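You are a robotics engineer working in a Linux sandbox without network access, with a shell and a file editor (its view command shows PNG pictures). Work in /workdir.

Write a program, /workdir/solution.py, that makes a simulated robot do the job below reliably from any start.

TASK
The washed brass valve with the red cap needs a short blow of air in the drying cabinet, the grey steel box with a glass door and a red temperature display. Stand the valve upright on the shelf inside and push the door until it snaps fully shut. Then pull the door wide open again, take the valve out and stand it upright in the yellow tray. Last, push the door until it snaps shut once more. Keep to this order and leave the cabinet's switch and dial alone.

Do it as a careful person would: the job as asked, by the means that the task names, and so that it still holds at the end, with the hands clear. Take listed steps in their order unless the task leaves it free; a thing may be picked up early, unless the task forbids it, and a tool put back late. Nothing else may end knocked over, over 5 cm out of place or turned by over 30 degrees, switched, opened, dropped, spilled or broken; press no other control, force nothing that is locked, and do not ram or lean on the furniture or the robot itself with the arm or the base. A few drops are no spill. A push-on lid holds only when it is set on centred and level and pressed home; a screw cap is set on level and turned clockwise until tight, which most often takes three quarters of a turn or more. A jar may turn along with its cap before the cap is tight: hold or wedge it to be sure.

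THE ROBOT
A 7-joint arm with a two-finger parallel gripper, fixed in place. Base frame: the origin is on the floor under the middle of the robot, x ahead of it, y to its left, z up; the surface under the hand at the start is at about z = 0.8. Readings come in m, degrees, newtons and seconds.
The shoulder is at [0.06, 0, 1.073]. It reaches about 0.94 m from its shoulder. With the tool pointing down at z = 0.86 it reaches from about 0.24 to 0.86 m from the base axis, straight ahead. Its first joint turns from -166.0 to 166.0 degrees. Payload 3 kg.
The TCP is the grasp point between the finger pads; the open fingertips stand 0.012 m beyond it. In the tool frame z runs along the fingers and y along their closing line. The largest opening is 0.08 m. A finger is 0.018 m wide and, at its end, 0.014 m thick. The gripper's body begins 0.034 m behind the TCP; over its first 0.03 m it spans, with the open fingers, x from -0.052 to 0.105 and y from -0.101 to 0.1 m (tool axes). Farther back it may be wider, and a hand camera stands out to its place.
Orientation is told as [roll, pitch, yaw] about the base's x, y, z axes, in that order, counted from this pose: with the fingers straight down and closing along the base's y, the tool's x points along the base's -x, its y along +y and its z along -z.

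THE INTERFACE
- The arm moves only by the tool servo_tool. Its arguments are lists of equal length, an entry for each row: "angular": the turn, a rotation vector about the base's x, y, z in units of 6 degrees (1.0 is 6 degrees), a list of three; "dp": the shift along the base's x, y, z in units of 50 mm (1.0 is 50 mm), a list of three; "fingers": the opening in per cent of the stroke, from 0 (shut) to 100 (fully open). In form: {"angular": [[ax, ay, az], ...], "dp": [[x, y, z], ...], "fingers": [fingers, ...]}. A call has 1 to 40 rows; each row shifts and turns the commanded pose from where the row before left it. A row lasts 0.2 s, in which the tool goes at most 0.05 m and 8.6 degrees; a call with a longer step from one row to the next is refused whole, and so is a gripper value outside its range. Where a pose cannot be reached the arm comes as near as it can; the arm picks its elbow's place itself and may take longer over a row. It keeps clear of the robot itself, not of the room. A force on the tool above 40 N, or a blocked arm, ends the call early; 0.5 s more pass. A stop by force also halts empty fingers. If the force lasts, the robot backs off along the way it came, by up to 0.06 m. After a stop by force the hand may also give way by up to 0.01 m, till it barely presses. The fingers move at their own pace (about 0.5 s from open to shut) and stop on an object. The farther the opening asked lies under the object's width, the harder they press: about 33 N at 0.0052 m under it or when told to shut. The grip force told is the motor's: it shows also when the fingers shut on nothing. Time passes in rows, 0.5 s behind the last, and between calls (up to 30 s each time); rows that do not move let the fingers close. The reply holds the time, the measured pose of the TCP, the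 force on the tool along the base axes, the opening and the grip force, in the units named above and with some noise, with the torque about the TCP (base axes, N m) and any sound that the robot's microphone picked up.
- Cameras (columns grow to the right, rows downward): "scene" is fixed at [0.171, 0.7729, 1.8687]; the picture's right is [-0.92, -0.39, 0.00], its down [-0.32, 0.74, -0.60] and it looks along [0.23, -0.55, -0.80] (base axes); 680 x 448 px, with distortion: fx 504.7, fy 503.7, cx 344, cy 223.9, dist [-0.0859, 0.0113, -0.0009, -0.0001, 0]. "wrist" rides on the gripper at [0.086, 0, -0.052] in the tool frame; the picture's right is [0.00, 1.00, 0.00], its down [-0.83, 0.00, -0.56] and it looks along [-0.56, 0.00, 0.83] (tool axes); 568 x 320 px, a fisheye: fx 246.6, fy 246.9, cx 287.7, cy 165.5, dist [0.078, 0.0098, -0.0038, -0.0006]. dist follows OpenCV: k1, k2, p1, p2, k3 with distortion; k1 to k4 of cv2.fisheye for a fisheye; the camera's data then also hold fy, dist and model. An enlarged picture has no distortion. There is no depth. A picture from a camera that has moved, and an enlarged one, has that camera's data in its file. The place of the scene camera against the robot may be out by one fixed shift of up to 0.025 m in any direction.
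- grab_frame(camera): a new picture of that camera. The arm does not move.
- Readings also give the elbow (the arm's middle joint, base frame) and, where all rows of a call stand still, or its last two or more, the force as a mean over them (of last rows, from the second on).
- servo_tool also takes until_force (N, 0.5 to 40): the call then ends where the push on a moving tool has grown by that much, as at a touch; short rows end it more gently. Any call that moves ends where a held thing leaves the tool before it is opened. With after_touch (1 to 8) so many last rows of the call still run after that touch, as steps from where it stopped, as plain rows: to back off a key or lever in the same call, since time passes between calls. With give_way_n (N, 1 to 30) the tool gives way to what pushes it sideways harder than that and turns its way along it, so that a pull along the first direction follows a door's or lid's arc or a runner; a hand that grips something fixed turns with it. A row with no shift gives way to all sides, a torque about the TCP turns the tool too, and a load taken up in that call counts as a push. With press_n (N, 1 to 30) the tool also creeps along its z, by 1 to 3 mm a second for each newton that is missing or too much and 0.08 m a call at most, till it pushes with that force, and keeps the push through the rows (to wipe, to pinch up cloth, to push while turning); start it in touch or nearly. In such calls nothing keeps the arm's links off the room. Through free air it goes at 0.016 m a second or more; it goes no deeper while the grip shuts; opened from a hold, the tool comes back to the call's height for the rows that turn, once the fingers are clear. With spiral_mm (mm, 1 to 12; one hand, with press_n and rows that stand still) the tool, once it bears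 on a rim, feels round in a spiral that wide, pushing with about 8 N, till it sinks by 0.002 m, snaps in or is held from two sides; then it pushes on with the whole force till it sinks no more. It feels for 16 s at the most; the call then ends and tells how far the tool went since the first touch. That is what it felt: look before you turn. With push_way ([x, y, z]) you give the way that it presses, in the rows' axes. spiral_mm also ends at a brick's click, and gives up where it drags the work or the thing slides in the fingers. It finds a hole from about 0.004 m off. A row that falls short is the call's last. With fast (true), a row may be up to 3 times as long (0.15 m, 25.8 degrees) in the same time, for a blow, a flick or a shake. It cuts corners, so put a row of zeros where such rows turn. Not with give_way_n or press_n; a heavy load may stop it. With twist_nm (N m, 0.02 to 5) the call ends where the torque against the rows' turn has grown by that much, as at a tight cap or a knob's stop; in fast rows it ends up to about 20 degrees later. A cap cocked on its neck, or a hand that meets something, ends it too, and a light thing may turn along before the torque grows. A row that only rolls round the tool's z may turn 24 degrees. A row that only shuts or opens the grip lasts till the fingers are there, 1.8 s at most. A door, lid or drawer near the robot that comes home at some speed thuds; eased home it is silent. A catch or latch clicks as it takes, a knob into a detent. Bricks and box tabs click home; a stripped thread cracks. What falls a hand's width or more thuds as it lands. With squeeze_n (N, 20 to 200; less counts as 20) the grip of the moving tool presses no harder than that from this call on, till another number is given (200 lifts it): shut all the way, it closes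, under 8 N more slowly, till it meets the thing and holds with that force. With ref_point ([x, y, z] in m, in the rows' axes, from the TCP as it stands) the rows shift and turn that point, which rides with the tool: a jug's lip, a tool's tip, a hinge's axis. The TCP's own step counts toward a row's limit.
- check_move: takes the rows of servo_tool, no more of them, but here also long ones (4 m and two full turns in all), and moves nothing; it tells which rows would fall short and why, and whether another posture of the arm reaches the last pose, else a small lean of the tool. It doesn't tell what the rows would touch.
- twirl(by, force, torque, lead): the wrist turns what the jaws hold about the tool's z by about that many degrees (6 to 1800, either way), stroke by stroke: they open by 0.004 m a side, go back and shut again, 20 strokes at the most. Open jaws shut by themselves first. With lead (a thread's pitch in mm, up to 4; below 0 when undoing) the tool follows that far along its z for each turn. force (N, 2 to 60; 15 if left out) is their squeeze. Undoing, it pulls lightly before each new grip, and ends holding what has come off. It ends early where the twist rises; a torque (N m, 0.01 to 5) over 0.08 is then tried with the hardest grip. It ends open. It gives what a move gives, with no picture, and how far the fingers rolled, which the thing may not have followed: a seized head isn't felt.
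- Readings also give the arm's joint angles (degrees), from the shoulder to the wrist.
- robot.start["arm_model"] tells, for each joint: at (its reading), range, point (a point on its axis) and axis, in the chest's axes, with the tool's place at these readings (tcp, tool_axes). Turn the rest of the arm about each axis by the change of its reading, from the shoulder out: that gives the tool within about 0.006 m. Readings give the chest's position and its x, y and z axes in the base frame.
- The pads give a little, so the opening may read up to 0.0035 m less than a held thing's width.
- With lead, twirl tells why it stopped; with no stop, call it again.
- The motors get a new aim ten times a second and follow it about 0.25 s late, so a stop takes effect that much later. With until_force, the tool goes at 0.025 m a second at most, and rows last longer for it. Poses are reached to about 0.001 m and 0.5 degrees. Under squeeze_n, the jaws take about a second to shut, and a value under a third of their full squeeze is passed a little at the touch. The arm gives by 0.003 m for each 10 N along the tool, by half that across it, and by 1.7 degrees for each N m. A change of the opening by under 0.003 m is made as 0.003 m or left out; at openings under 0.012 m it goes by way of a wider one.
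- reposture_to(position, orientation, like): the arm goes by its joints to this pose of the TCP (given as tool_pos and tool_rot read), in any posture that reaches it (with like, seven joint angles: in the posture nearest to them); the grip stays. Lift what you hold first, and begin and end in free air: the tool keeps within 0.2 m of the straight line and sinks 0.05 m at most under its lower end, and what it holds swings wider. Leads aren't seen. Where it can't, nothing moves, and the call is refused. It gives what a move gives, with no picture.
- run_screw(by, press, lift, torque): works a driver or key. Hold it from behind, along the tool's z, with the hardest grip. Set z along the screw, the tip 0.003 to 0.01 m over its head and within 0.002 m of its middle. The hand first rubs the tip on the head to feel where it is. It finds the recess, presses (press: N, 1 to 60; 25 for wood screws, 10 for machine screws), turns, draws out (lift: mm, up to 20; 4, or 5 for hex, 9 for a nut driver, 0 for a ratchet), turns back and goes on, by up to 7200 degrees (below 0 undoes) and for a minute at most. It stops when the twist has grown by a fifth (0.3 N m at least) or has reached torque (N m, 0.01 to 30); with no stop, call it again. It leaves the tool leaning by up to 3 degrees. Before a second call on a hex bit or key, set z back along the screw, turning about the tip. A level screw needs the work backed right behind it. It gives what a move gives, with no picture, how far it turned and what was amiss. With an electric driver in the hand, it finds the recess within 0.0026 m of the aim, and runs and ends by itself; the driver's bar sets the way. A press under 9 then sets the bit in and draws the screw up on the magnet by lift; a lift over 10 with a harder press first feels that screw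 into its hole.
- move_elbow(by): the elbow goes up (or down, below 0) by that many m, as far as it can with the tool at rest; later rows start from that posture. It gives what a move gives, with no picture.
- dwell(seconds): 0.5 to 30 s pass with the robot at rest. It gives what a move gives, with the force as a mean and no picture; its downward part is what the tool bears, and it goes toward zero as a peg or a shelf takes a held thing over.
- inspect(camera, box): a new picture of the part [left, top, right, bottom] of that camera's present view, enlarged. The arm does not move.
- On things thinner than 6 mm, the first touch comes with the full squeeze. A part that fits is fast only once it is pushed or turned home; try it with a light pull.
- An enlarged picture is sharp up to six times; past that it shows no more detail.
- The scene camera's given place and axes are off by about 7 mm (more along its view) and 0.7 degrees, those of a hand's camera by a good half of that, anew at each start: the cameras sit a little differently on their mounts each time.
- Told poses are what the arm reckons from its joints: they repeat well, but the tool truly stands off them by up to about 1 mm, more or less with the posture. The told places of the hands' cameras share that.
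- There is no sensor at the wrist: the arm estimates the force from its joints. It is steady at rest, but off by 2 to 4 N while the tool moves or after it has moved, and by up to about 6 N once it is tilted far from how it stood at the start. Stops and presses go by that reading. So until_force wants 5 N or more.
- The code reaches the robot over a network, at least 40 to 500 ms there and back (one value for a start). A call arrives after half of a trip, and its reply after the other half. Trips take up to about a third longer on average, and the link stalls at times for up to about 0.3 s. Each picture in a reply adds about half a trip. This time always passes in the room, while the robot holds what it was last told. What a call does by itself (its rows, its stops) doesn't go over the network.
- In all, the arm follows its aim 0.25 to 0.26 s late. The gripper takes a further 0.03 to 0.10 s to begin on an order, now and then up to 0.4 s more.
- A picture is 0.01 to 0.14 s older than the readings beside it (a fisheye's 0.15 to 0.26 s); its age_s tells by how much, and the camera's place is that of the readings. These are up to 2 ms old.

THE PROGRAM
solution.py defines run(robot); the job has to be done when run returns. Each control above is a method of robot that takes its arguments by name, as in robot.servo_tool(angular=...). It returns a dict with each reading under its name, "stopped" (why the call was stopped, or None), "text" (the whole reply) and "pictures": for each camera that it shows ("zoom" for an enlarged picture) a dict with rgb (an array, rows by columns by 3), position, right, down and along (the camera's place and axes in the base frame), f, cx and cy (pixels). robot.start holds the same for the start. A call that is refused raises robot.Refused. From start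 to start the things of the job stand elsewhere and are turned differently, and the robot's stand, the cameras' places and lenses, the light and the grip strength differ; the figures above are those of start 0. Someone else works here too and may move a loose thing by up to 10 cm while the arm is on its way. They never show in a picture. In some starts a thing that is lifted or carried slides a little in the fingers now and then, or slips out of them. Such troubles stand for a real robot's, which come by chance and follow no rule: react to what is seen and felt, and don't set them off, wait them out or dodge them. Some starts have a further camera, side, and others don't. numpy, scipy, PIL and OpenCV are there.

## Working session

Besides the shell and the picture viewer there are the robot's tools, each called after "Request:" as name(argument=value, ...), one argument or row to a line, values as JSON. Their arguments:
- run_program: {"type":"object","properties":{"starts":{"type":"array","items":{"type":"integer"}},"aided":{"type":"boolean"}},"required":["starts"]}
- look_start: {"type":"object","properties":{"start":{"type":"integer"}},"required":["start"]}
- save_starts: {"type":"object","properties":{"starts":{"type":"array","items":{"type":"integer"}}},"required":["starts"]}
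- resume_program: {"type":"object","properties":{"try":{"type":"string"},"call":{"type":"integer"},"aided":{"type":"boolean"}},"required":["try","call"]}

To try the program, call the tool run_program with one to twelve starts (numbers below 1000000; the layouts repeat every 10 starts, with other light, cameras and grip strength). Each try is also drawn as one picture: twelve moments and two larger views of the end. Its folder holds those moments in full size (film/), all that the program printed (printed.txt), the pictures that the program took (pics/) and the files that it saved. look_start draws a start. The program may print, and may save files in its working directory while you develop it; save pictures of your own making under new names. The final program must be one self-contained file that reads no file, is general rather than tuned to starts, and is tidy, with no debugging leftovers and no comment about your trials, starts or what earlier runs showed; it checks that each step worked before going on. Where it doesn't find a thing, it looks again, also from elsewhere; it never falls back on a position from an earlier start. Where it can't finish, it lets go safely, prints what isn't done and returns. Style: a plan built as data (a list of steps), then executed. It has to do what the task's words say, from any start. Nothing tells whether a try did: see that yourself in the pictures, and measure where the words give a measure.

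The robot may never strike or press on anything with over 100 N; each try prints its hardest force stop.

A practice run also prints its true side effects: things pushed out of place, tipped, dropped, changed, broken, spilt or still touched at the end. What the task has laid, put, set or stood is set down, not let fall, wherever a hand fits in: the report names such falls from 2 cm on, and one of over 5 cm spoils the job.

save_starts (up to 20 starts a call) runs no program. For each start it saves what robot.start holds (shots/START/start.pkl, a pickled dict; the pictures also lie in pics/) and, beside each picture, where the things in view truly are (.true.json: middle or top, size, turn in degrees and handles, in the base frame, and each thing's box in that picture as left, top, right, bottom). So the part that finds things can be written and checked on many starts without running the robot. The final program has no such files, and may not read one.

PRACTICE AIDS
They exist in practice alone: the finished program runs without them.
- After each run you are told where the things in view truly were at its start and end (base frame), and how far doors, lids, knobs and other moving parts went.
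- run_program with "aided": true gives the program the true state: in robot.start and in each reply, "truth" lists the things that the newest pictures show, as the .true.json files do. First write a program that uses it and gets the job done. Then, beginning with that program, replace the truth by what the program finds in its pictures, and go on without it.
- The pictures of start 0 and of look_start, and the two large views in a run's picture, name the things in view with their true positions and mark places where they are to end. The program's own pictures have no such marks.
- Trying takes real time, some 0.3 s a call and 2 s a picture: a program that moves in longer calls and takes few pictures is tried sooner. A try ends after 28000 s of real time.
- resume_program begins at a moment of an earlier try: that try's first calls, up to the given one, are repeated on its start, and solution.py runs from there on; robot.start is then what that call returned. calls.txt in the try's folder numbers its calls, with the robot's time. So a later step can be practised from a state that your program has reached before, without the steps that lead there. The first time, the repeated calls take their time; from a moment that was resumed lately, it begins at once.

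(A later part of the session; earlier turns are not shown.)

```bash
cd /workdir && cat src/c_routes.py src/d_hand.py
```

```text
# ---------------------------------------------------------------- families of routes

UNDER, ON_TOP = 0.0, 180.0
CAMERA_TILT = 34.2
GRIP_SLANTS = (15.0, 25.0, 33.0)
SHELF_SPOT = np.array([0.09, SHELF_MIDDLE_Y, SHELF_Z])
LANE_X = -0.125
CLEARANCE, RELEASE = 0.022, 0.06
# Ways to carry the valve: the lane's x, and how high over the bench the valve's foot goes,
# first into the tray and then along the lane.
CARRY_WAYS = [(x, *heights) for x in (-0.075, LANE_X, -0.16)
              for heights in ((0.047, CLEARANCE), (0.095, CLEARANCE), (0.095, 0.095))]
LYING_WAYS = (-135.0, -90.0, -45.0, 45.0, 90.0, 135.0, 180.0)
AJAR, WIDE_OPEN = 24.0, 100.0


def view_routes(eye, target, roll, opening, door):
    """Poses that put the hand's camera near this place and aim it at the target."""
    routes = []
    for *offset, twist in product((-0.07, 0.0, 0.07), (-0.07, 0.0, 0.07), (0.0, 0.07),
                                  (-15.0, 0.0, 15.0)):
        sight = target - eye - offset
        dip = np.degrees(np.arctan2(-sight[2], np.hypot(*sight[:2])))
        pitch = dip + CAMERA_TILT * np.cos(np.radians(roll))
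        point = waypoint(eye + offset, heading_of(sight) + twist, pitch, roll, opening, door)
        point[:3] -= tool_axes(point) @ CAMERA_PLACE
        routes.append(Route({"view": [point]}, 5 * np.linalg.norm(offset) + abs(twist) / 50))
    return routes


def surface_at(room, place):
    """The name and height of what a thing at this place rests on."""
    x, y, z = room.cabinet.from_base(place)
    if x > 0.037 and -0.36 < y < 0 and z > SHELF_Z - 0.015:
        return "shelf", room.cabinet.origin[2] + SHELF_Z
    if room.tray is not None and (np.abs(room.tray.from_base(place)[:2]) < TRAY_HALF).all():
        return "tray", room.cabinet.origin[2] + TRAY_FLOOR_Z
    return "bench", room.cabinet.origin[2]


def lane(room, margin, x=LANE_X):
    """Places on the open strip of bench that leads along the cabinet's front to the tray."""
    places = room.cabinet.to_base([(x, y, 0) for y in np.arange(-0.14, -0.7, -0.02)])
    if room.tray is None:
        return places[:12]
    return places[:max(1, np.logical_and.accumulate(room.tray.gaps(places) > margin).sum())]


def bench_spots(room):
    """Places on the lane to stand the valve on for a fresh grip, each with a cost."""
    return [(place, 0.0) for place in lane(room, 0.09)[:8][::-3]]


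def perched(point, z, **columns):
    """The waypoint at the height that puts the lowest part of the held valve at this z."""
    point = changed(point, **columns)
    rise = held_axis(point)[2]
    below = max(point[HELD] * rise, (point[HELD] - VALVE_HEIGHT) * rise)
    return changed(point, z=z + below + 0.02 * np.sqrt(1 - min(rise ** 2, 1)))


def stand_off(room, point, distance):
    """The hand drawn back along its fingers, and from there out of the cabinet or else up."""
    back = backed(point, distance)
    x, y, _ = room.cabinet.from_base(back[:3])
    if x > -0.05 and -0.36 < y < 0:
        return back, changed(back, (-0.06 - x) * level(room.cabinet.yaw))
    return back, changed(back, 0.08 * UP)


def way_to_lane(room, grip, x, hop, travel):
    """Four waypoints that lift the valve and bring it to the lane, at the height of travel.

    In and next to the tray it goes up by the hop first.
    """
    bench = room.cabinet.origin[2]
    upright = held_axis(grip)[2] > 0.98
    places = lane(room, 0.075 if upright else 0.13, x)
    onward = (places[np.argmin(np.linalg.norm(places - grip[:3], axis=1))] - grip[:3]) * [1, 1, 0]
    lifted = changed(grip, (CLEARANCE if upright else 0.012) * UP)
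    if room.tray is not None and room.tray.gaps(grip[:3] * [1, 1, 0] + bench * UP) < 0.11:
        free = changed(grip, z=max(perched(grip, bench + hop)[2], grip[2] + CLEARANCE))
    else:
        free = changed(grip, CLEARANCE * UP + onward * min(1, 0.06 / (np.linalg.norm(onward) + 1e-6)))
    gate = changed(grip, onward, z=free[2], contact=CARRYING)
    return [lifted, free, gate, perched(gate, bench + travel)]


def grips(room, slants=(), pitches=(), heights=(GRIP_HEIGHT,)):
    """Routes that come to the valve with the fingers on either side of its body."""
    valve, routes = room.valve, []
    upright = valve.lean < 1
    first = room.cabinet.yaw if upright else heading_of(valve.axis)
    for heading in first + np.arange(-180.0, 180, 12 if upright else 20):
        askew = abs(valve.axis @ level(heading + 90))
        lean = np.degrees(np.arctan2(valve.axis @ level(heading), valve.axis[2]))
        openings = (OPEN,) if upright or askew > 0.1 else (OPEN, 0.056)
        for pitch, held, opening in product([*pitches, *(lean + np.array(slants))], heights, openings):
            if askew < 0.7 and 10 < pitch < 122:
                point = waypoint(valve.at(held), heading, pitch, ON_TOP, opening, room.cabinet.door)
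                grip = backed(point, 0.003, slant=pitch - lean, held=held)
                ready, view = stand_off(room, grip, 0.06 if upright else 0.04)
                cost = 1.5 * askew + 8 * abs(held - 0.05) + 10 * (OPEN - opening)
                routes.append(Route({"view": [view], "ready": [ready], "grip": [grip]}, cost))
    return routes


def release_legs(room, down):
    """The legs that bring the valve down to where this waypoint holds it, and leave it there."""
    release = changed(down, opening=RELEASE)
    return {"over": [changed(down, CLEARANCE * UP)], "down": [down], "release": [release],
            "back": list(stand_off(room, release, 0.05))}


def setting_at(room, place, heading, slant, held, lean=0.0):
    """The waypoint that holds the valve at rest at this place, standing or lying."""
    point = waypoint(place, heading, slant + lean, ON_TOP, BARREL_WIDTH, room.cabinet.door, AT_VALVE)
    return perched(point, place[2], slant=slant, held=held)


def carry_route(room, pick, down, cost, way):
    """The route of a grip, carried on along the lane to set the valve down."""
    grip = changed(pick["grip"][0], opening=BARREL_WIDTH, contact=AT_VALVE)
    down = changed(down, heading=grip[HEADING] + wrap(down[HEADING] - grip[HEADING]))
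    x, hop, travel = way
    out, back_in = way_to_lane(room, grip, *way), way_to_lane(room, down, *way)
    along = [perched(point, room.cabinet.origin[2] + travel)
             for point in np.linspace(out[3], back_in[3], 5)[1:]]
    legs = {**pick.legs, "lift": out[:1], "out": out[1:], "along": along,
            "near": [back_in[2], changed(back_in[1], contact=CARRYING)], **release_legs(room, down)}
    cost += pick.cost + abs(down[HEADING] - grip[HEADING]) / 600 + 2 * abs(x - LANE_X) + 3 * hop + 8 * travel
    return Route(legs, cost, pick.posture)


def way_back(points, position):
    """The waypoints that lie behind this place on the way through them, last first, but the start."""
    places = np.array(points)[:, :3]
    apart = np.linalg.norm(places - position, axis=1)
    detours = apart[:-1] + apart[1:] - np.linalg.norm(np.diff(places, axis=0), axis=1)
    return points[max(np.argmin(detours), 1):0:-1]


def few_of_each(routes, count):
    """Ranked routes thinned to this many postures for each route and side of the wrist."""
    kinds = {}
    for route in routes:
        kinds.setdefault((id(route.legs), route.posture[6] > 0), []).append(route)
    return [route for kind in kinds.values() for route in kind[::max(1, len(kind) // (2 * count))][:count]]


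def carry_routes(arm, room, pairs):
    """Ranked routes for the more promising of these (promise, grip, setting, cost)."""
    rng = np.random.default_rng(4)
    ways = rng.integers(len(CARRY_WAYS), size=1800)
    order = np.tile(np.arange(len(pairs)), 4)
    order = order[np.argsort([pairs[k][0] for k in order] - rng.gumbel(0, 0.5, len(order)))]
    routes = [carry_route(room, *pairs[k][1:], CARRY_WAYS[way]) for k, way in zip(order, ways)]
    return rank_routes(arm, room, rank_routes(arm, room, routes)[:80], step=0.01)


def standing_routes(arm, room, spots):
    """Ranked routes that stand the valve on one of the spots, given as (place, cost)."""
    picks = few_of_each(rank_routes(arm, room, grips(room, GRIP_SLANTS)), 5)
    if not picks:
        return []
    headings = room.cabinet.yaw + np.arange(-180.0, 180, 12)
    ends = [Route(release_legs(room, setting_at(room, place, heading, slant, GRIP_HEIGHT)), cost)
            for (place, cost), heading, slant in product(spots, headings, GRIP_SLANTS)]
    ends = few_of_each(rank_routes(arm, room, ends, 0.015, 600, 7200), 1)
    return carry_routes(arm, room, [
        (pick.score + end.score + np.abs(pick.posture - end.posture)[[4, 6]].sum() / 80,
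         pick, end["down"][0], end.cost)
        for pick, end in product(picks, ends) if abs(end["down"][0][SLANT] - pick["grip"][0][SLANT]) < 1])


def laying_routes(arm, room):
    """Ranked routes that take the fallen valve as they can and lay it down on the open lane."""
    picks = grips(room, pitches=(42.0, 52.0, 64.0, 78.0, 90.0, 105.0), heights=(0.02, 0.045, 0.071))
    picks = few_of_each(rank_routes(arm, room, picks, 0.015), 3)[:150]
    pairs = []
    for pick, place, way in product(picks, lane(room, 0.14)[:6][::-3], LYING_WAYS):
        pitch, slant, held = pick["grip"][0][[PITCH, SLANT, HELD]]
        lean = 90.0 if pitch > slant else -90.0
        down = setting_at(room, place, room.cabinet.yaw + way + 90 - lean, slant, held, lean)
        turn = abs(wrap(down[HEADING] - pick["grip"][0][HEADING]))
        pairs.append((pick.score + turn / 120, pick, down, 0.0))
    return carry_routes(arm, room, pairs)


def door_angles(first, last, count=12):
    return np.linspace(first, last, count + 1)


def edge_routes(arm, cabinet, goal):
    """Routes that swing the door to this angle with shut fingers behind its top rail."""
    side = 1.0 if goal < cabinet.door else -1.0
    face = 0.0 if side > 0 else DOOR_INSIDE
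    height = DOOR_TOP - 0.011
    routes = []
    for first_along, last_along, pitch, roll, twist in product(
            (0.2, 0.26, 0.32), (0.26, 0.32), (90.0, 75.0), (0.0, ON_TOP), (-40.0, 0.0, 40.0)):
        sweep = []
        for door in door_angles(cabinet.door + 6 * side, goal):
            along = first_along + (last_along - first_along) * len(sweep) / 12
            position = cabinet.on_door([along, face + 0.012 * side, height], door)
            heading = heading_of(position - arm.shoulder) + twist
            swung = min(door, cabinet.door) if side > 0 else max(door, cabinet.door)
            sweep.append(waypoint(position, heading, pitch, roll, SHUT, swung, AT_DOOR))
        off = changed(sweep[-1], cabinet.on_door([0, 0.025 * side, 0], goal) - cabinet.origin)
        legs = {"over": [changed(sweep[0], 0.05 * UP, contact=FREE)], "ready": [changed(sweep[0], contact=FREE)],
                "sweep": sweep[1:], "off": [off, changed(off, 0.06 * UP)]}
        routes.append(Route(legs, 0.5 * (0.32 - first_along) + 6 * (0.32 - last_along)))
    return routes


def handle_routes(cabinet, goal):
    """Routes that take the handle and pull the door to this angle; the bar turns in the grip."""
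    routes = []
    for first_slant, swivel, (pitch, roll, height) in product(
            (-24.0, -12.0, 0.0, 12.0, 24.0), (0.0, 12.0, 24.0),
            ((5.0, ON_TOP, 0.19), (20.0, ON_TOP, 0.2), (10.0, 0.0, 0.19), (25.0, 0.0, 0.2),
             (40.0, 0.0, 0.21), (52.0, 0.0, 0.212))):
        pull = []
        for door in door_angles(cabinet.door, goal):
            slant = first_slant + swivel * len(pull) / 12
            position = cabinet.on_door([HANDLE_ALONG, HANDLE_OUT, height], door)
            pull.append(waypoint(position, cabinet.yaw - door + slant, pitch, roll, 0.01, door,
                                 AT_DOOR))
        grip = changed(pull[0], opening=0.045)
        view = backed(grip, 0.09, contact=FREE)
        loose = changed(pull[-1], opening=0.035)
        off = changed(loose, -0.07 * level(loose[HEADING]))
        legs = {"view": [view], "grip": [grip], "pull": pull[1:],
                "release": [loose], "off": [off]}
        routes.append(Route(legs, abs(first_slant) / 150 + swivel / 60))
    return routes


# ---------------------------------------------------------------- driving the robot

TOOL_AT_ZERO = np.diag([-1.0, 1.0, -1.0])


class Hand:
    """Drives the tool through waypoints and keeps the newest readings."""

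    def __init__(self, robot):
        self.robot, self.reading = robot, robot.start
        self.arm = Arm(robot.start)
        self.opening = OPEN
        self.aim = self.position, self.axes      # the commanded pose, where rows go on from
        self.heard = ""

    @property
    def position(self):
        return np.array(self.reading["tool_pos"])

    @property
    def axes(self):
        turn = Rotation.from_euler("xyz", self.reading["tool_rot"], degrees=True)
        return turn.as_matrix() @ TOOL_AT_ZERO

    @property
    def joints(self):
        return np.array(self.reading["joint angles"])

    @property
    def force(self):
        return np.array(self.reading.get("mean force", self.reading["ft_force"]))

    @property
    def width(self):
        return self.reading["grip_width"]

    def grips(self, width):
        """Whether the fingers press on something about this wide."""
        return self.reading["grasp_force"] > 8 and 0.55 * width < self.width < 1.4 * width

    def where(self, like):
        """The commanded pose as a waypoint, with its angles near those of the given one."""
        position, axes = self.aim
        left = axes[:, 1] * np.cos(np.radians(like[ROLL]))
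        heading = like[HEADING] + wrap(heading_of(left) - 90 - like[HEADING])
        pitch = np.degrees(np.arctan2(-axes[2, 2], axes[:, 2] @ level(heading)))
        return changed(like, position - like[:3], heading=heading, pitch=pitch)

    def note(self, reading):
        self.reading = reading
        self.heard += reading["text"]
        return reading["stopped"]

    def rows(self, points, length):
        """Shifts and turns that lead from the commanded pose through the waypoints."""
        path = [self.where(points[0])]
        for point in points:
            count = steps_between(path[-1], point, length, min(6.0, 250 * length))
            path += list(np.linspace(path[-1], point, count + 1)[1:])
        path = np.array(path)
        axes = tool_axes(path)
        axes[0] = self.aim[1]
        return np.diff(path[:, :3], axis=0), rotation_vectors(axes[1:] @ axes[:-1].transpose(0, 2, 1))

    def servo(self, shifts, turns, **options):
        """Run the rows; tell why they stopped early, if they did."""
        for k in range(0, len(shifts), 40):
            part = slice(k, k + 40)
            stopped = self.note(self.robot.servo_tool(
                dp=(shifts[part] / 0.05).tolist(), angular=(np.degrees(turns[part]) / 6).tolist(),
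                fingers=[100 * self.opening / OPEN] * len(shifts[part]), **options))
            if stopped:
                self.aim = self.position, self.axes
                return stopped
            axes = self.aim[1]
            for turn in Rotation.from_rotvec(turns[part]).as_matrix():
                axes = turn @ axes
            self.aim = self.aim[0] + shifts[part].sum(0), axes
        return None

    def drive(self, points, length=0.025, **options):
        """Go through the waypoints in rows of this length; tell why it stopped early, if so."""
        return self.servo(*self.rows(points, length), **options)

    def go(self, points, length=0.025):
        """Go through the waypoints in free air, all the way."""
        stopped = self.drive(points, length)
        if stopped or np.linalg.norm(self.position - points[-1][:3]) > 0.008:
            self.aim = self.position, self.axes
            raise Trouble(f"the hand did not get through ({stopped or 'it fell short'})")

    def shift(self, by, length=0.025, **options):
        count = max(1, int(np.ceil(np.linalg.norm(by) / length)))
        return self.servo(np.tile(by / count, (count, 1)), np.zeros((count, 3)), **options)

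    def fingers(self, opening, **options):
        self.opening = opening
        self.servo(np.zeros((3, 3)), np.zeros((3, 3)), **options)

    def take_posture(self, postures):
        """Go by the joints through these postures, in stretches that are nearly straight."""
        for a, b in zip(postures, postures[1:]):
            tcp, _ = self.arm.pose(np.radians(np.linspace(a, b, 9)))
            bulge = np.linalg.norm(tcp - np.linspace(tcp[0], tcp[-1], 9), axis=1).max()
            if bulge > 0.04 or np.abs(b - a).max() > 70:
                self.take_posture([a, (a + b) / 2, b])
                continue
            position, axes = self.arm.pose(np.radians([b]))
            angles = Rotation.from_matrix(axes[0] @ TOOL_AT_ZERO).as_euler("xyz", degrees=True)
            try:
                stopped = self.note(self.robot.reposture_to(
                    position=position[0].tolist(), orientation=angles.tolist(), like=b.tolist()))
            except self.robot.Refused as refusal:
                raise Trouble(f"the arm refused a posture ({refusal})") from None
            self.aim = self.position, self.axes
            reached, wanted = self.arm.spheres(np.radians([self.joints, b]))[:, 2:]
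            if stopped or np.abs(reached - wanted).max() > 0.05:
                raise Trouble(f"the arm did not reach a posture ({stopped})")
```

```bash
cd /workdir && cat src/h_job.py; cat tmp/dev.py
```

```text
# ---------------------------------------------------------------- the job

# Views in the cabinet's frame: where the camera is, what it looks at, and the hand's roll.
HIGH_VIEW = ((-0.3, -0.72, 0.55), (0.0, -0.43, 0.15), ON_TOP)
RIGHT_VIEW = ((-0.33, -0.6, 0.55), (0.0, -0.42, 0.12), UNDER)
LEFT_VIEW = ((-0.36, -0.16, 0.55), (0.0, -0.25, 0.12), UNDER)
BEARINGS = (0.0, 45.0, -45.0, 90.0, -90.0)
HANDLE_WIDTH = 0.012
TOUCH = 7.0                  # newtons that tell that the valve rests on something
MOST_MOVES, MOST_TRIES = 8, 6


class Job:
    """What is known of the room, and the steps that the plan is made of."""

    def __init__(self, robot):
        self.robot, self.hand = robot, Hand(robot)
        self.arm, self.room, self.mount = self.hand.arm, Room(), np.zeros(6)
        self.last_seen = None        # about where the valve is when its pose is not known
        self.was_set_down = False    # whether the valve was last left by setting it down
        self.slide = np.zeros(3)     # how far the valve has slid in the fingers, in tool axes

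    @property
    def cabinet(self):
        return self.room.cabinet

    # ---- getting about

    def ranked(self, routes):
        return rank_routes(self.arm, self.room, routes)

    def begin(self, routes):
        """Bring the arm to the start of the best of these ranked routes, and return that route."""
        joints = self.hand.joints
        routes = sorted(routes, key=lambda route: route.score + np.abs(route.posture - joints).sum() / 1500)
        for route in routes[:6]:
            opening = route.points()[0, OPENING]
            path = joint_path(self.arm, self.room, joints, route.posture, max(opening, self.hand.width))
            if path is not None:
                self.hand.take_posture(path)
                if self.hand.opening != opening:
                    self.hand.fingers(opening)
                return route
        raise Trouble("the arm finds no clear way")

    def let_go(self):
        """Put down or let loose whatever the fingers hold, and draw the hand back."""
        hand = self.hand
        if self.cabinet is None:
            return
        if hand.opening == SHUT and hand.grips(BARREL_WIDTH):
            hand.shift(-0.13 * UP, 0.004, until_force=TOUCH)
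        if hand.opening == SHUT and hand.width > 0.005:
            hand.fingers(min(hand.width + 0.026, OPEN))
        way = hand.axes[:, 2]
        here = waypoint(hand.position, heading_of(way), -np.degrees(np.arcsin(way[2])), ON_TOP, OPEN, 0)
        for point in stand_off(self.room, here, 0.05):
            hand.shift(point[:3] - hand.position, 0.01, until_force=20)

    # ---- looking

    def picture(self):
        return Picture(self.robot.grab_frame(camera="wrist")["pictures"]["wrist"], self.hand.width, self.mount)

    def close_up(self, picture, target):
        middle = picture.pixels(target)
        box = np.clip([middle - 85, middle + 85], 0, picture.size).astype(int)
        if (box[1] - box[0]).min() < 60:
            raise Trouble("the cabinet's panel is out of view")
        reply = self.robot.inspect(camera="wrist", box=box.ravel().tolist())
        return Picture(reply["pictures"]["zoom"], self.hand.width, self.mount)

    def look(self, eye, target, rolls):
        """A picture from about this place, in a list that is empty if the arm can't get there."""
        door = self.cabinet.door if self.cabinet else 0.0
        routes = self.ranked([route for roll in rolls for route in view_routes(eye, target, roll, OPEN, door)])
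        if not routes:
            return []
        self.begin(routes)
        return [self.picture()]

    def look_from(self, view, cabinet=None):
        eye, target, roll = view
        return self.look(*(cabinet or self.cabinet).to_base([eye, target]), [roll])

    def look_around(self):
        """Pictures from high over the bench, one bearing after another."""
        for bearing in BEARINGS:
            place = self.arm.shoulder * [1, 1, 0] + 0.36 * level(bearing) + TRAVEL_Z * UP
            door = self.cabinet.door if self.cabinet else 0.0
            routes = self.ranked([Route({"view": [waypoint(place, bearing, 80, UNDER, OPEN, door)]})])
            if routes:
                self.begin(routes)
                yield self.picture()

    def look_closely(self, place):
        """Pictures of this place from its right and its left."""
        x, y, _ = self.cabinet.from_base(place)
        eyes = self.cabinet.to_base([(min(x - 0.12, -0.17), y + side, 0.33) for side in (-0.13, 0.13)])
        return [picture for eye in eyes for picture in self.look(eye, place, [UNDER, ON_TOP])]

    def find_cabinet(self):
        """Measure where the cabinet stands; return the pictures taken for it."""
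        self.hand.shift((TRAVEL_Z - self.hand.position[2]) * UP)
        for rough in filter(None, map(spot_cabinet, self.look_around())):
            pictures, close_ups = [], []
            for view in (HIGH_VIEW, RIGHT_VIEW, LEFT_VIEW):
                for picture in self.look_from(view, rough):
                    pictures.append(picture)
                    close_ups.append(self.close_up(picture, rough.to_base(PANEL_MIDDLE)))
            for guess in filter(None, chain([rough], map(spot_cabinet, pictures))):
                cabinet, mount = fit_cabinet(pictures + close_ups, guess)
                if cabinet:
                    self.room.cabinet, self.mount = cabinet, mount
                    return pictures
        raise Trouble("the cabinet was not found")

    def find_door(self, pictures=()):
        """Measure how far the door is open, in these pictures or else in new ones."""
        new = (picture for view in (RIGHT_VIEW, HIGH_VIEW) for picture in self.look_from(view))
        for picture in chain(pictures, new):
            angle = measure_door(picture, self.cabinet)
            if angle is not None:
                self.cabinet.door = angle
                return angle
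        raise Trouble("the door was not made out")

    def find_tray(self, pictures):
        """Measure where the tray stands and what lies in it, beginning with these pictures."""
        around = Placed(self.cabinet.to_base([-0.12, -0.45, 0]), self.cabinet.yaw + 90)
        tray = fit_tray(pictures, around, 0.7, 90) or fit_tray(list(self.look_around()), around, 1.0, 90)
        if tray:
            bearing = heading_of(tray.origin - self.arm.shoulder)
            for offset, roll in ((0.22 * level(bearing), UNDER), (0.2 * level(bearing + 90), ON_TOP)):
                pictures = pictures + self.look(tray.origin - offset + 0.42 * UP, tray.origin, [roll])
            tray = fit_tray(pictures, tray, 0.15, 45)
        if not tray:
            raise Trouble("the tray was not found")
        self.room.tray = map_tray(pictures, tray)

    def find_valve(self):
        """Find the valve, near where it was last seen or anywhere else, and see how it rests."""
        pictures = [] if self.last_seen is None else self.look_closely(self.last_seen)
        valve = any_valve(pictures, self.cabinet)
        if not valve:
            pictures += [picture for view in (LEFT_VIEW, RIGHT_VIEW, HIGH_VIEW) for picture in self.look_from(view)]
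            valve = any_valve(pictures, self.cabinet) or any_valve(pictures + list(self.look_around()), self.cabinet)
        if not valve:
            raise Trouble("the valve was not found")
        if len(pictures) != 2 or np.linalg.norm((valve.at(0.06) - self.last_seen)[:2]) > 0.08:
            self.room.valve = valve
            valve = any_valve(self.look_closely(valve.at(0.06)), self.cabinet) or valve
        self.room.valve = settled(valve, self.room, 9)
        self.last_seen = valve.at(0.06)

    def lose_valve(self, place):
        """Forget the valve's pose, but for its being on what lies under this place."""
        self.room.valve = None
        self.last_seen = np.r_[place[:2], surface_at(self.room, place)[1] + 0.03]

    # ---- the valve

    def reach_valve(self, route):
        """Bring the fingers round the valve, following it by eye; tell if it is still there."""
        valve, shift = self.room.valve, np.zeros(3)
        for leg in ("ready", "grip"):
            if valve.lean < 1:
                self.room.valve = standing_valve(self.picture(), valve.foot, 0.13)
                if self.room.valve is None:
                    self.lose_valve(valve.foot)
                    raise Trouble("the valve no longer stands where it was")
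                shift = self.room.valve.foot - valve.foot
                if np.linalg.norm(shift) > 0.008:
                    if leg == "grip":
                        self.hand.go(route["view"])
                    return False
            self.hand.go([changed(point, shift) for point in route[leg]], 0.012)
        return True

    def with_slide(self, point):
        """The waypoint shifted so that the valve is where it would be had it not slid."""
        return changed(point, -tool_axes(point) @ self.slide)

    def check_hold(self):
        if not self.hand.grips(BARREL_WIDTH):
            raise Trouble("the valve is not in the fingers")

    def bring(self, points, length=0.025):
        """Go through the waypoints with the valve in hand."""
        try:
            self.hand.go([self.with_slide(point) for point in points], length)
        finally:
            self.check_hold()

    def set_down(self, point):
        """Lower the valve to this waypoint till it is borne, and open the fingers."""
        hand, rest = self.hand, self.with_slide(point)
        hand.drive([changed(rest, 0.008 * UP)], 0.004, until_force=TOUCH)
        for _ in range(3):
            self.check_hold()
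            touched = hand.drive([changed(rest, -0.014 * UP)], 0.001, until_force=TOUCH)
            if hand.position[2] < rest[2] + 0.005:
                break
        self.check_hold()
        if not touched or hand.position[2] > rest[2] + 0.009:
            raise Trouble("the valve did not come to rest at the height it should")
        hand.fingers(RELEASE)

    def carry(self, route):
        """Grip the valve, carry it along the route and set it down; else put it back."""
        hand, grip, down = self.hand, route["grip"][0], route["down"][0]
        hand.fingers(SHUT)
        self.slide, self.was_set_down, passed = np.zeros(3), False, [grip]
        try:
            self.check_hold()
            at_first = cap_offset(self.picture(), hand.where(grip))
            for leg in ("lift", "out", "along", "near", "over"):
                passed += route[leg]
                self.bring(route[leg], 0.01 if leg == "lift" else 0.025)
                picture = self.picture()
                offset = cap_offset(picture, hand.where(passed[-1]))
                if at_first is not None and offset is not None:
                    self.slide = offset - np.clip(at_first, -0.005, 0.005)
                if self.room.tray and tray_has_moved(picture, self.room.tray):
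                    self.room.tray = None
                    raise Trouble("the tray no longer stands where it was")
            self.set_down(down)
            self.was_set_down = True
        except Trouble:
            if hand.grips(BARREL_WIDTH):
                self.bring(way_back(passed, hand.position))
                self.set_down(grip)
            raise
        finally:
            self.lose_valve(hand.position)
        hand.go(stand_off(self.room, hand.where(down), 0.05), 0.012)
        if held_axis(down)[2] > 0.98:
            foot = down[:3] + 0.003 * tool_axes(down)[:, 2]
            self.room.valve = standing_valve(self.picture(), np.r_[foot[:2], surface_at(self.room, foot)[1]], 0.008)

    def valve_routes(self, surface):
        """Routes that stand the valve on this surface, or else bring it a move nearer to that."""
        arm, room = self.arm, self.room
        spots = tray_spots(room.tray) if surface == "tray" else [(self.cabinet.to_base(SHELF_SPOT), 0.0)]
        return ((room.valve.lean < 1 and standing_routes(arm, room, spots))
                or standing_routes(arm, room, bench_spots(room)) or laying_routes(arm, room))

    # ---- the door

    def pull_handle(self):
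        """Take the handle and pull the door out of its catch till it stands ajar."""
        hand = self.hand
        route = self.begin(self.ranked(handle_routes(self.cabinet, AJAR)))
        hand.go(route["grip"], 0.012)
        hand.fingers(SHUT)
        for points, length in ((route["pull"][:1], 0.002), (route["pull"][1:2], 0.002), (route["pull"][2:], 0.01)):
            if not hand.grips(HANDLE_WIDTH):
                raise Trouble("the handle is not in the fingers")
            hand.go(points, length)
        hand.fingers(route["release"][0][OPENING])
        hand.go(route["off"])
        self.cabinet.door = AJAR

    def reach_edge(self, goal):
        """Put the shut fingers behind the door's top rail; return the route that swings it."""
        route = self.begin(self.ranked(edge_routes(self.arm, self.cabinet, goal)))
        if self.hand.drive(route["ready"], 0.005, until_force=12):
            raise Trouble("the fingers met something beside the door")
        return route

    def press_home(self, route):
        """Swing the door to and press it, a little at a time, till its catch has taken."""
        hand, inward = self.hand, level(self.cabinet.yaw)
        shut = route["sweep"][-1]
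        hand.heard = ""
        hand.go(route["sweep"][:-1] + [changed(shut, -0.022 * inward)], 0.015)
        enough = 35.0
        for _ in range(25):
            stopped = hand.shift(0.002 * inward, 0.001)
            push = -hand.force @ inward
            if stopped or push > enough:
                return (hand.position - shut[:3]) @ inward > -0.008 or "heard: click" in hand.heard
            if "heard: click" in hand.heard:
                enough = min(enough, max(push + 7, 20.0))
        return False

    # ---- the steps of the plan

    def survey(self):
        self.room = Room()
        pictures = self.find_cabinet()
        self.find_door(pictures[:2][::-1])
        self.find_tray(pictures)
        valve = any_valve(pictures, self.cabinet)
        if valve and settled(valve, self.room, 20).lean < 1:
            self.room.valve = settled(valve, self.room, 20)

    def stand_valve(self, surface):
        if surface == "tray" and self.room.valve and surface_at(self.room, self.room.valve.foot)[0] == "shelf":
            self.room.tray = None
        for _ in range(MOST_MOVES):
            if self.room.tray is None:
                self.find_tray(self.look_from(LEFT_VIEW) + self.look_from(RIGHT_VIEW))
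            if self.room.valve is None:
                self.find_valve()
            valve = self.room.valve
            arrived = valve.lean < 1 and surface_at(self.room, valve.foot)[0] == surface
            if arrived and self.was_set_down:
                return
            routes = self.valve_routes(surface)
            if not routes and arrived:
                return
            if not routes:
                self.lose_valve(valve.at(0.06))
                raise Trouble("the hand can't get at the valve")
            route = self.begin(routes)
            if self.reach_valve(route):
                self.carry(route)
        raise Trouble("the valve did not get to its place")

    def shut_door(self):
        route = self.reach_edge(0.0)
        latched = self.press_home(route)
        self.hand.go(route["off"], 0.012)
        self.cabinet.door = 0.0
        if self.find_door() > 3 or not latched:
            raise Trouble("the door did not snap shut")

    def open_door(self):
        if self.cabinet.door < AJAR - 8:
            self.pull_handle()
        if self.cabinet.door < WIDE_OPEN - 8:
            route = self.reach_edge(WIDE_OPEN)
            self.hand.go(route["sweep"] + route["off"], 0.015)
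            self.cabinet.door = WIDE_OPEN
            if self.find_door() < WIDE_OPEN - 8:
                raise Trouble("the door is not wide open")

    def recover(self, step):
        """After trouble in this step: get the hand free, and look again at what it was about."""
        self.let_go()
        if step in (Job.shut_door, Job.open_door):
            self.find_door()


PLAN = [
    ("find the cabinet, the tray and the valve", Job.survey),
    ("see that the door stands wide open", Job.open_door),
    ("stand the valve on the shelf", Job.stand_valve, "shelf"),
    ("push the door shut", Job.shut_door),
    ("pull the door wide open", Job.open_door),
    ("stand the valve in the tray", Job.stand_valve, "tray"),
    ("push the door shut again", Job.shut_door),
]


def attempt(job, name, step, *arguments):
    """Try a step till it has worked; tell whether it did."""
    for tried in range(MOST_TRIES):
        try:
            if tried:
                job.recover(step)
            step(job, *arguments)
            return True
        except (Trouble, job.robot.Refused) as trouble:
            print(f"{name}: {trouble}")
    return False


def run(robot):
    job = Job(robot)
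    for number, entry in enumerate(PLAN):
        if not attempt(job, *entry):
            job.let_go()
            print("Not done: " + "; ".join(name for name, *_ in PLAN[number:]))
            return
    print("All steps are done.")

# ---- development harness
import time, json, builtins, pickle, traceback
_LOG=open('log.txt','w')
def log(*a): builtins.print(*a,file=_LOG,flush=True)
def print(*a): builtins.print(*a); log('PRINT',*a)
np.set_printoptions(precision=4,suppress=True,linewidth=220,legacy='1.25')
class _D:
    def append(s,x): log('      dbg',x)
DEBUG=_D(); PIC=[]; JOB=[]; N=[0]
def _valve(r):
    T={t['name']:t for t in r.get('truth',[]) if 'centre' in t}
    if 'relief valve' not in T: return ''
    v=T['relief valve']; c=T.get('setting cap')
    return 'V %s tilt %s cap %s'%(v['centre'],v['tilt'],c and c['centre'])
_note=Hand.note
def note(s,r):
    extra=[l[:70] for l in r['text'].split('\n') if l.split(':')[0] not in ('t','tool_pos','tool_rot','ft_force','ft_torque','grip_width','grasp_force','joint angles','elbow','chest position','chest axes','mean force',"joints allow a turn about the tool's z of")]
    N[0]+=1
    log('  #%d t'%N[0],r['t'],r['tool_pos'],r['tool_rot'],'F',r['ft_force'],'w',r['grip_width'],r['grasp_force'],np.round(r['joint angles']).astype(int).tolist(),_valve(r),extra or '')
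    return _note(s,r)
Hand.note=note
class Spy:
    def __init__(s,robot): s.robot=robot; s.start=robot.start; s.Refused=robot.Refused
    def __getattr__(s,n):
        f=getattr(s.robot,n)
        if n not in('grab_frame','inspect'): return f
        def g(**k):
            r=f(**k); N[0]+=1; h=JOB[0].hand; tag=[x.name for x in traceback.extract_stack() if x.name not in('g','picture','wrapped','<genexpr>','<listcomp>')][-2:]
            PIC.append(dict(tag='/'.join(tag),n=N[0],t=h.reading['t'],truth=r.get('truth',[]),tool_pos=h.reading['tool_pos'],tool_rot=h.reading['tool_rot'],width=h.width))
            json.dump(PIC,open('truth.json','w')); log('  #%d picture'%N[0],PIC[-1]['tag'],_valve(r),[t.get('now') for t in r.get('truth',[]) if t['name']=='dryer door']); return r
        return g
def _trace(name):
    f=getattr(Job,name)
    def wrapped(s,*a,**k):
        log('>',name,*[x for x in a if isinstance(x,(str,float))]); t=time.process_time()
        r=f(s,*a,**k); room=s.room; c=room.cabinet
        if name=='begin':
            log('   route',list(r.legs),'score %.2f gap %.3f jr %.0f'%(r.score,r.gap,r.joint_room),r.posture.round())
            if 'down' in r.legs:
                g,d=r['grip'][0],r['down'][0]; log('   grip',c.from_base(g[:3]),'h%.0f p%.0f slant %.0f held %.3f'%(wrap(g[3]-c.yaw),g[4],g[SLANT],g[HELD]),'down',c.from_base(d[:3]),'h%.0f p%.0f'%(wrap(d[3]-c.yaw),d[4]))
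        if name in('find_valve','survey','carry','reach_valve') and room.valve: log('   valve centre',room.valve.at(0.045),'cap',room.valve.at(0.103),'lean %.0f'%room.valve.lean,'local',c.from_base(room.valve.at(0.058)),'way %.0f'%wrap(heading_of(room.valve.axis)-c.yaw))
        if name=='survey': log('   cabinet',c.origin,c.yaw,c.door,'mount',s.mount,'tray',room.tray.origin,room.tray.yaw)
        if name=='valve_routes': log('   routes',len(r),'%.1fs'%(time.process_time()-t))
        if name in('survey','find_tray','find_valve','find_door'):
            pickle.dump(dict(cabinet=c and (c.origin,c.yaw,c.door),mount=s.mount,tray=room.tray and (room.tray.origin,room.tray.yaw,room.tray.distances.astype(np.float16)),valve=room.valve and (room.valve.foot,room.valve.axis)),open('state_%03d_%s.pkl'%(N[0],name),'wb'))
        return r
    setattr(Job,name,wrapped); return wrapped
_steps={getattr(Job,n):_trace(n) for n in 'begin let_go find_cabinet find_door find_tray find_valve reach_valve set_down carry valve_routes pull_handle reach_edge press_home survey stand_valve shut_door open_door'.split()}
PLAN=[(e[0],_steps[e[1]],*e[2:]) for e in PLAN]
_init=Job.__init__
def init(s,robot): _init(s,robot); JOB.append(s)
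Job.__init__=init
_run=run
def run(robot):
    try: _run(Spy(robot))
    except Exception: log(traceback.format_exc()); raise
```

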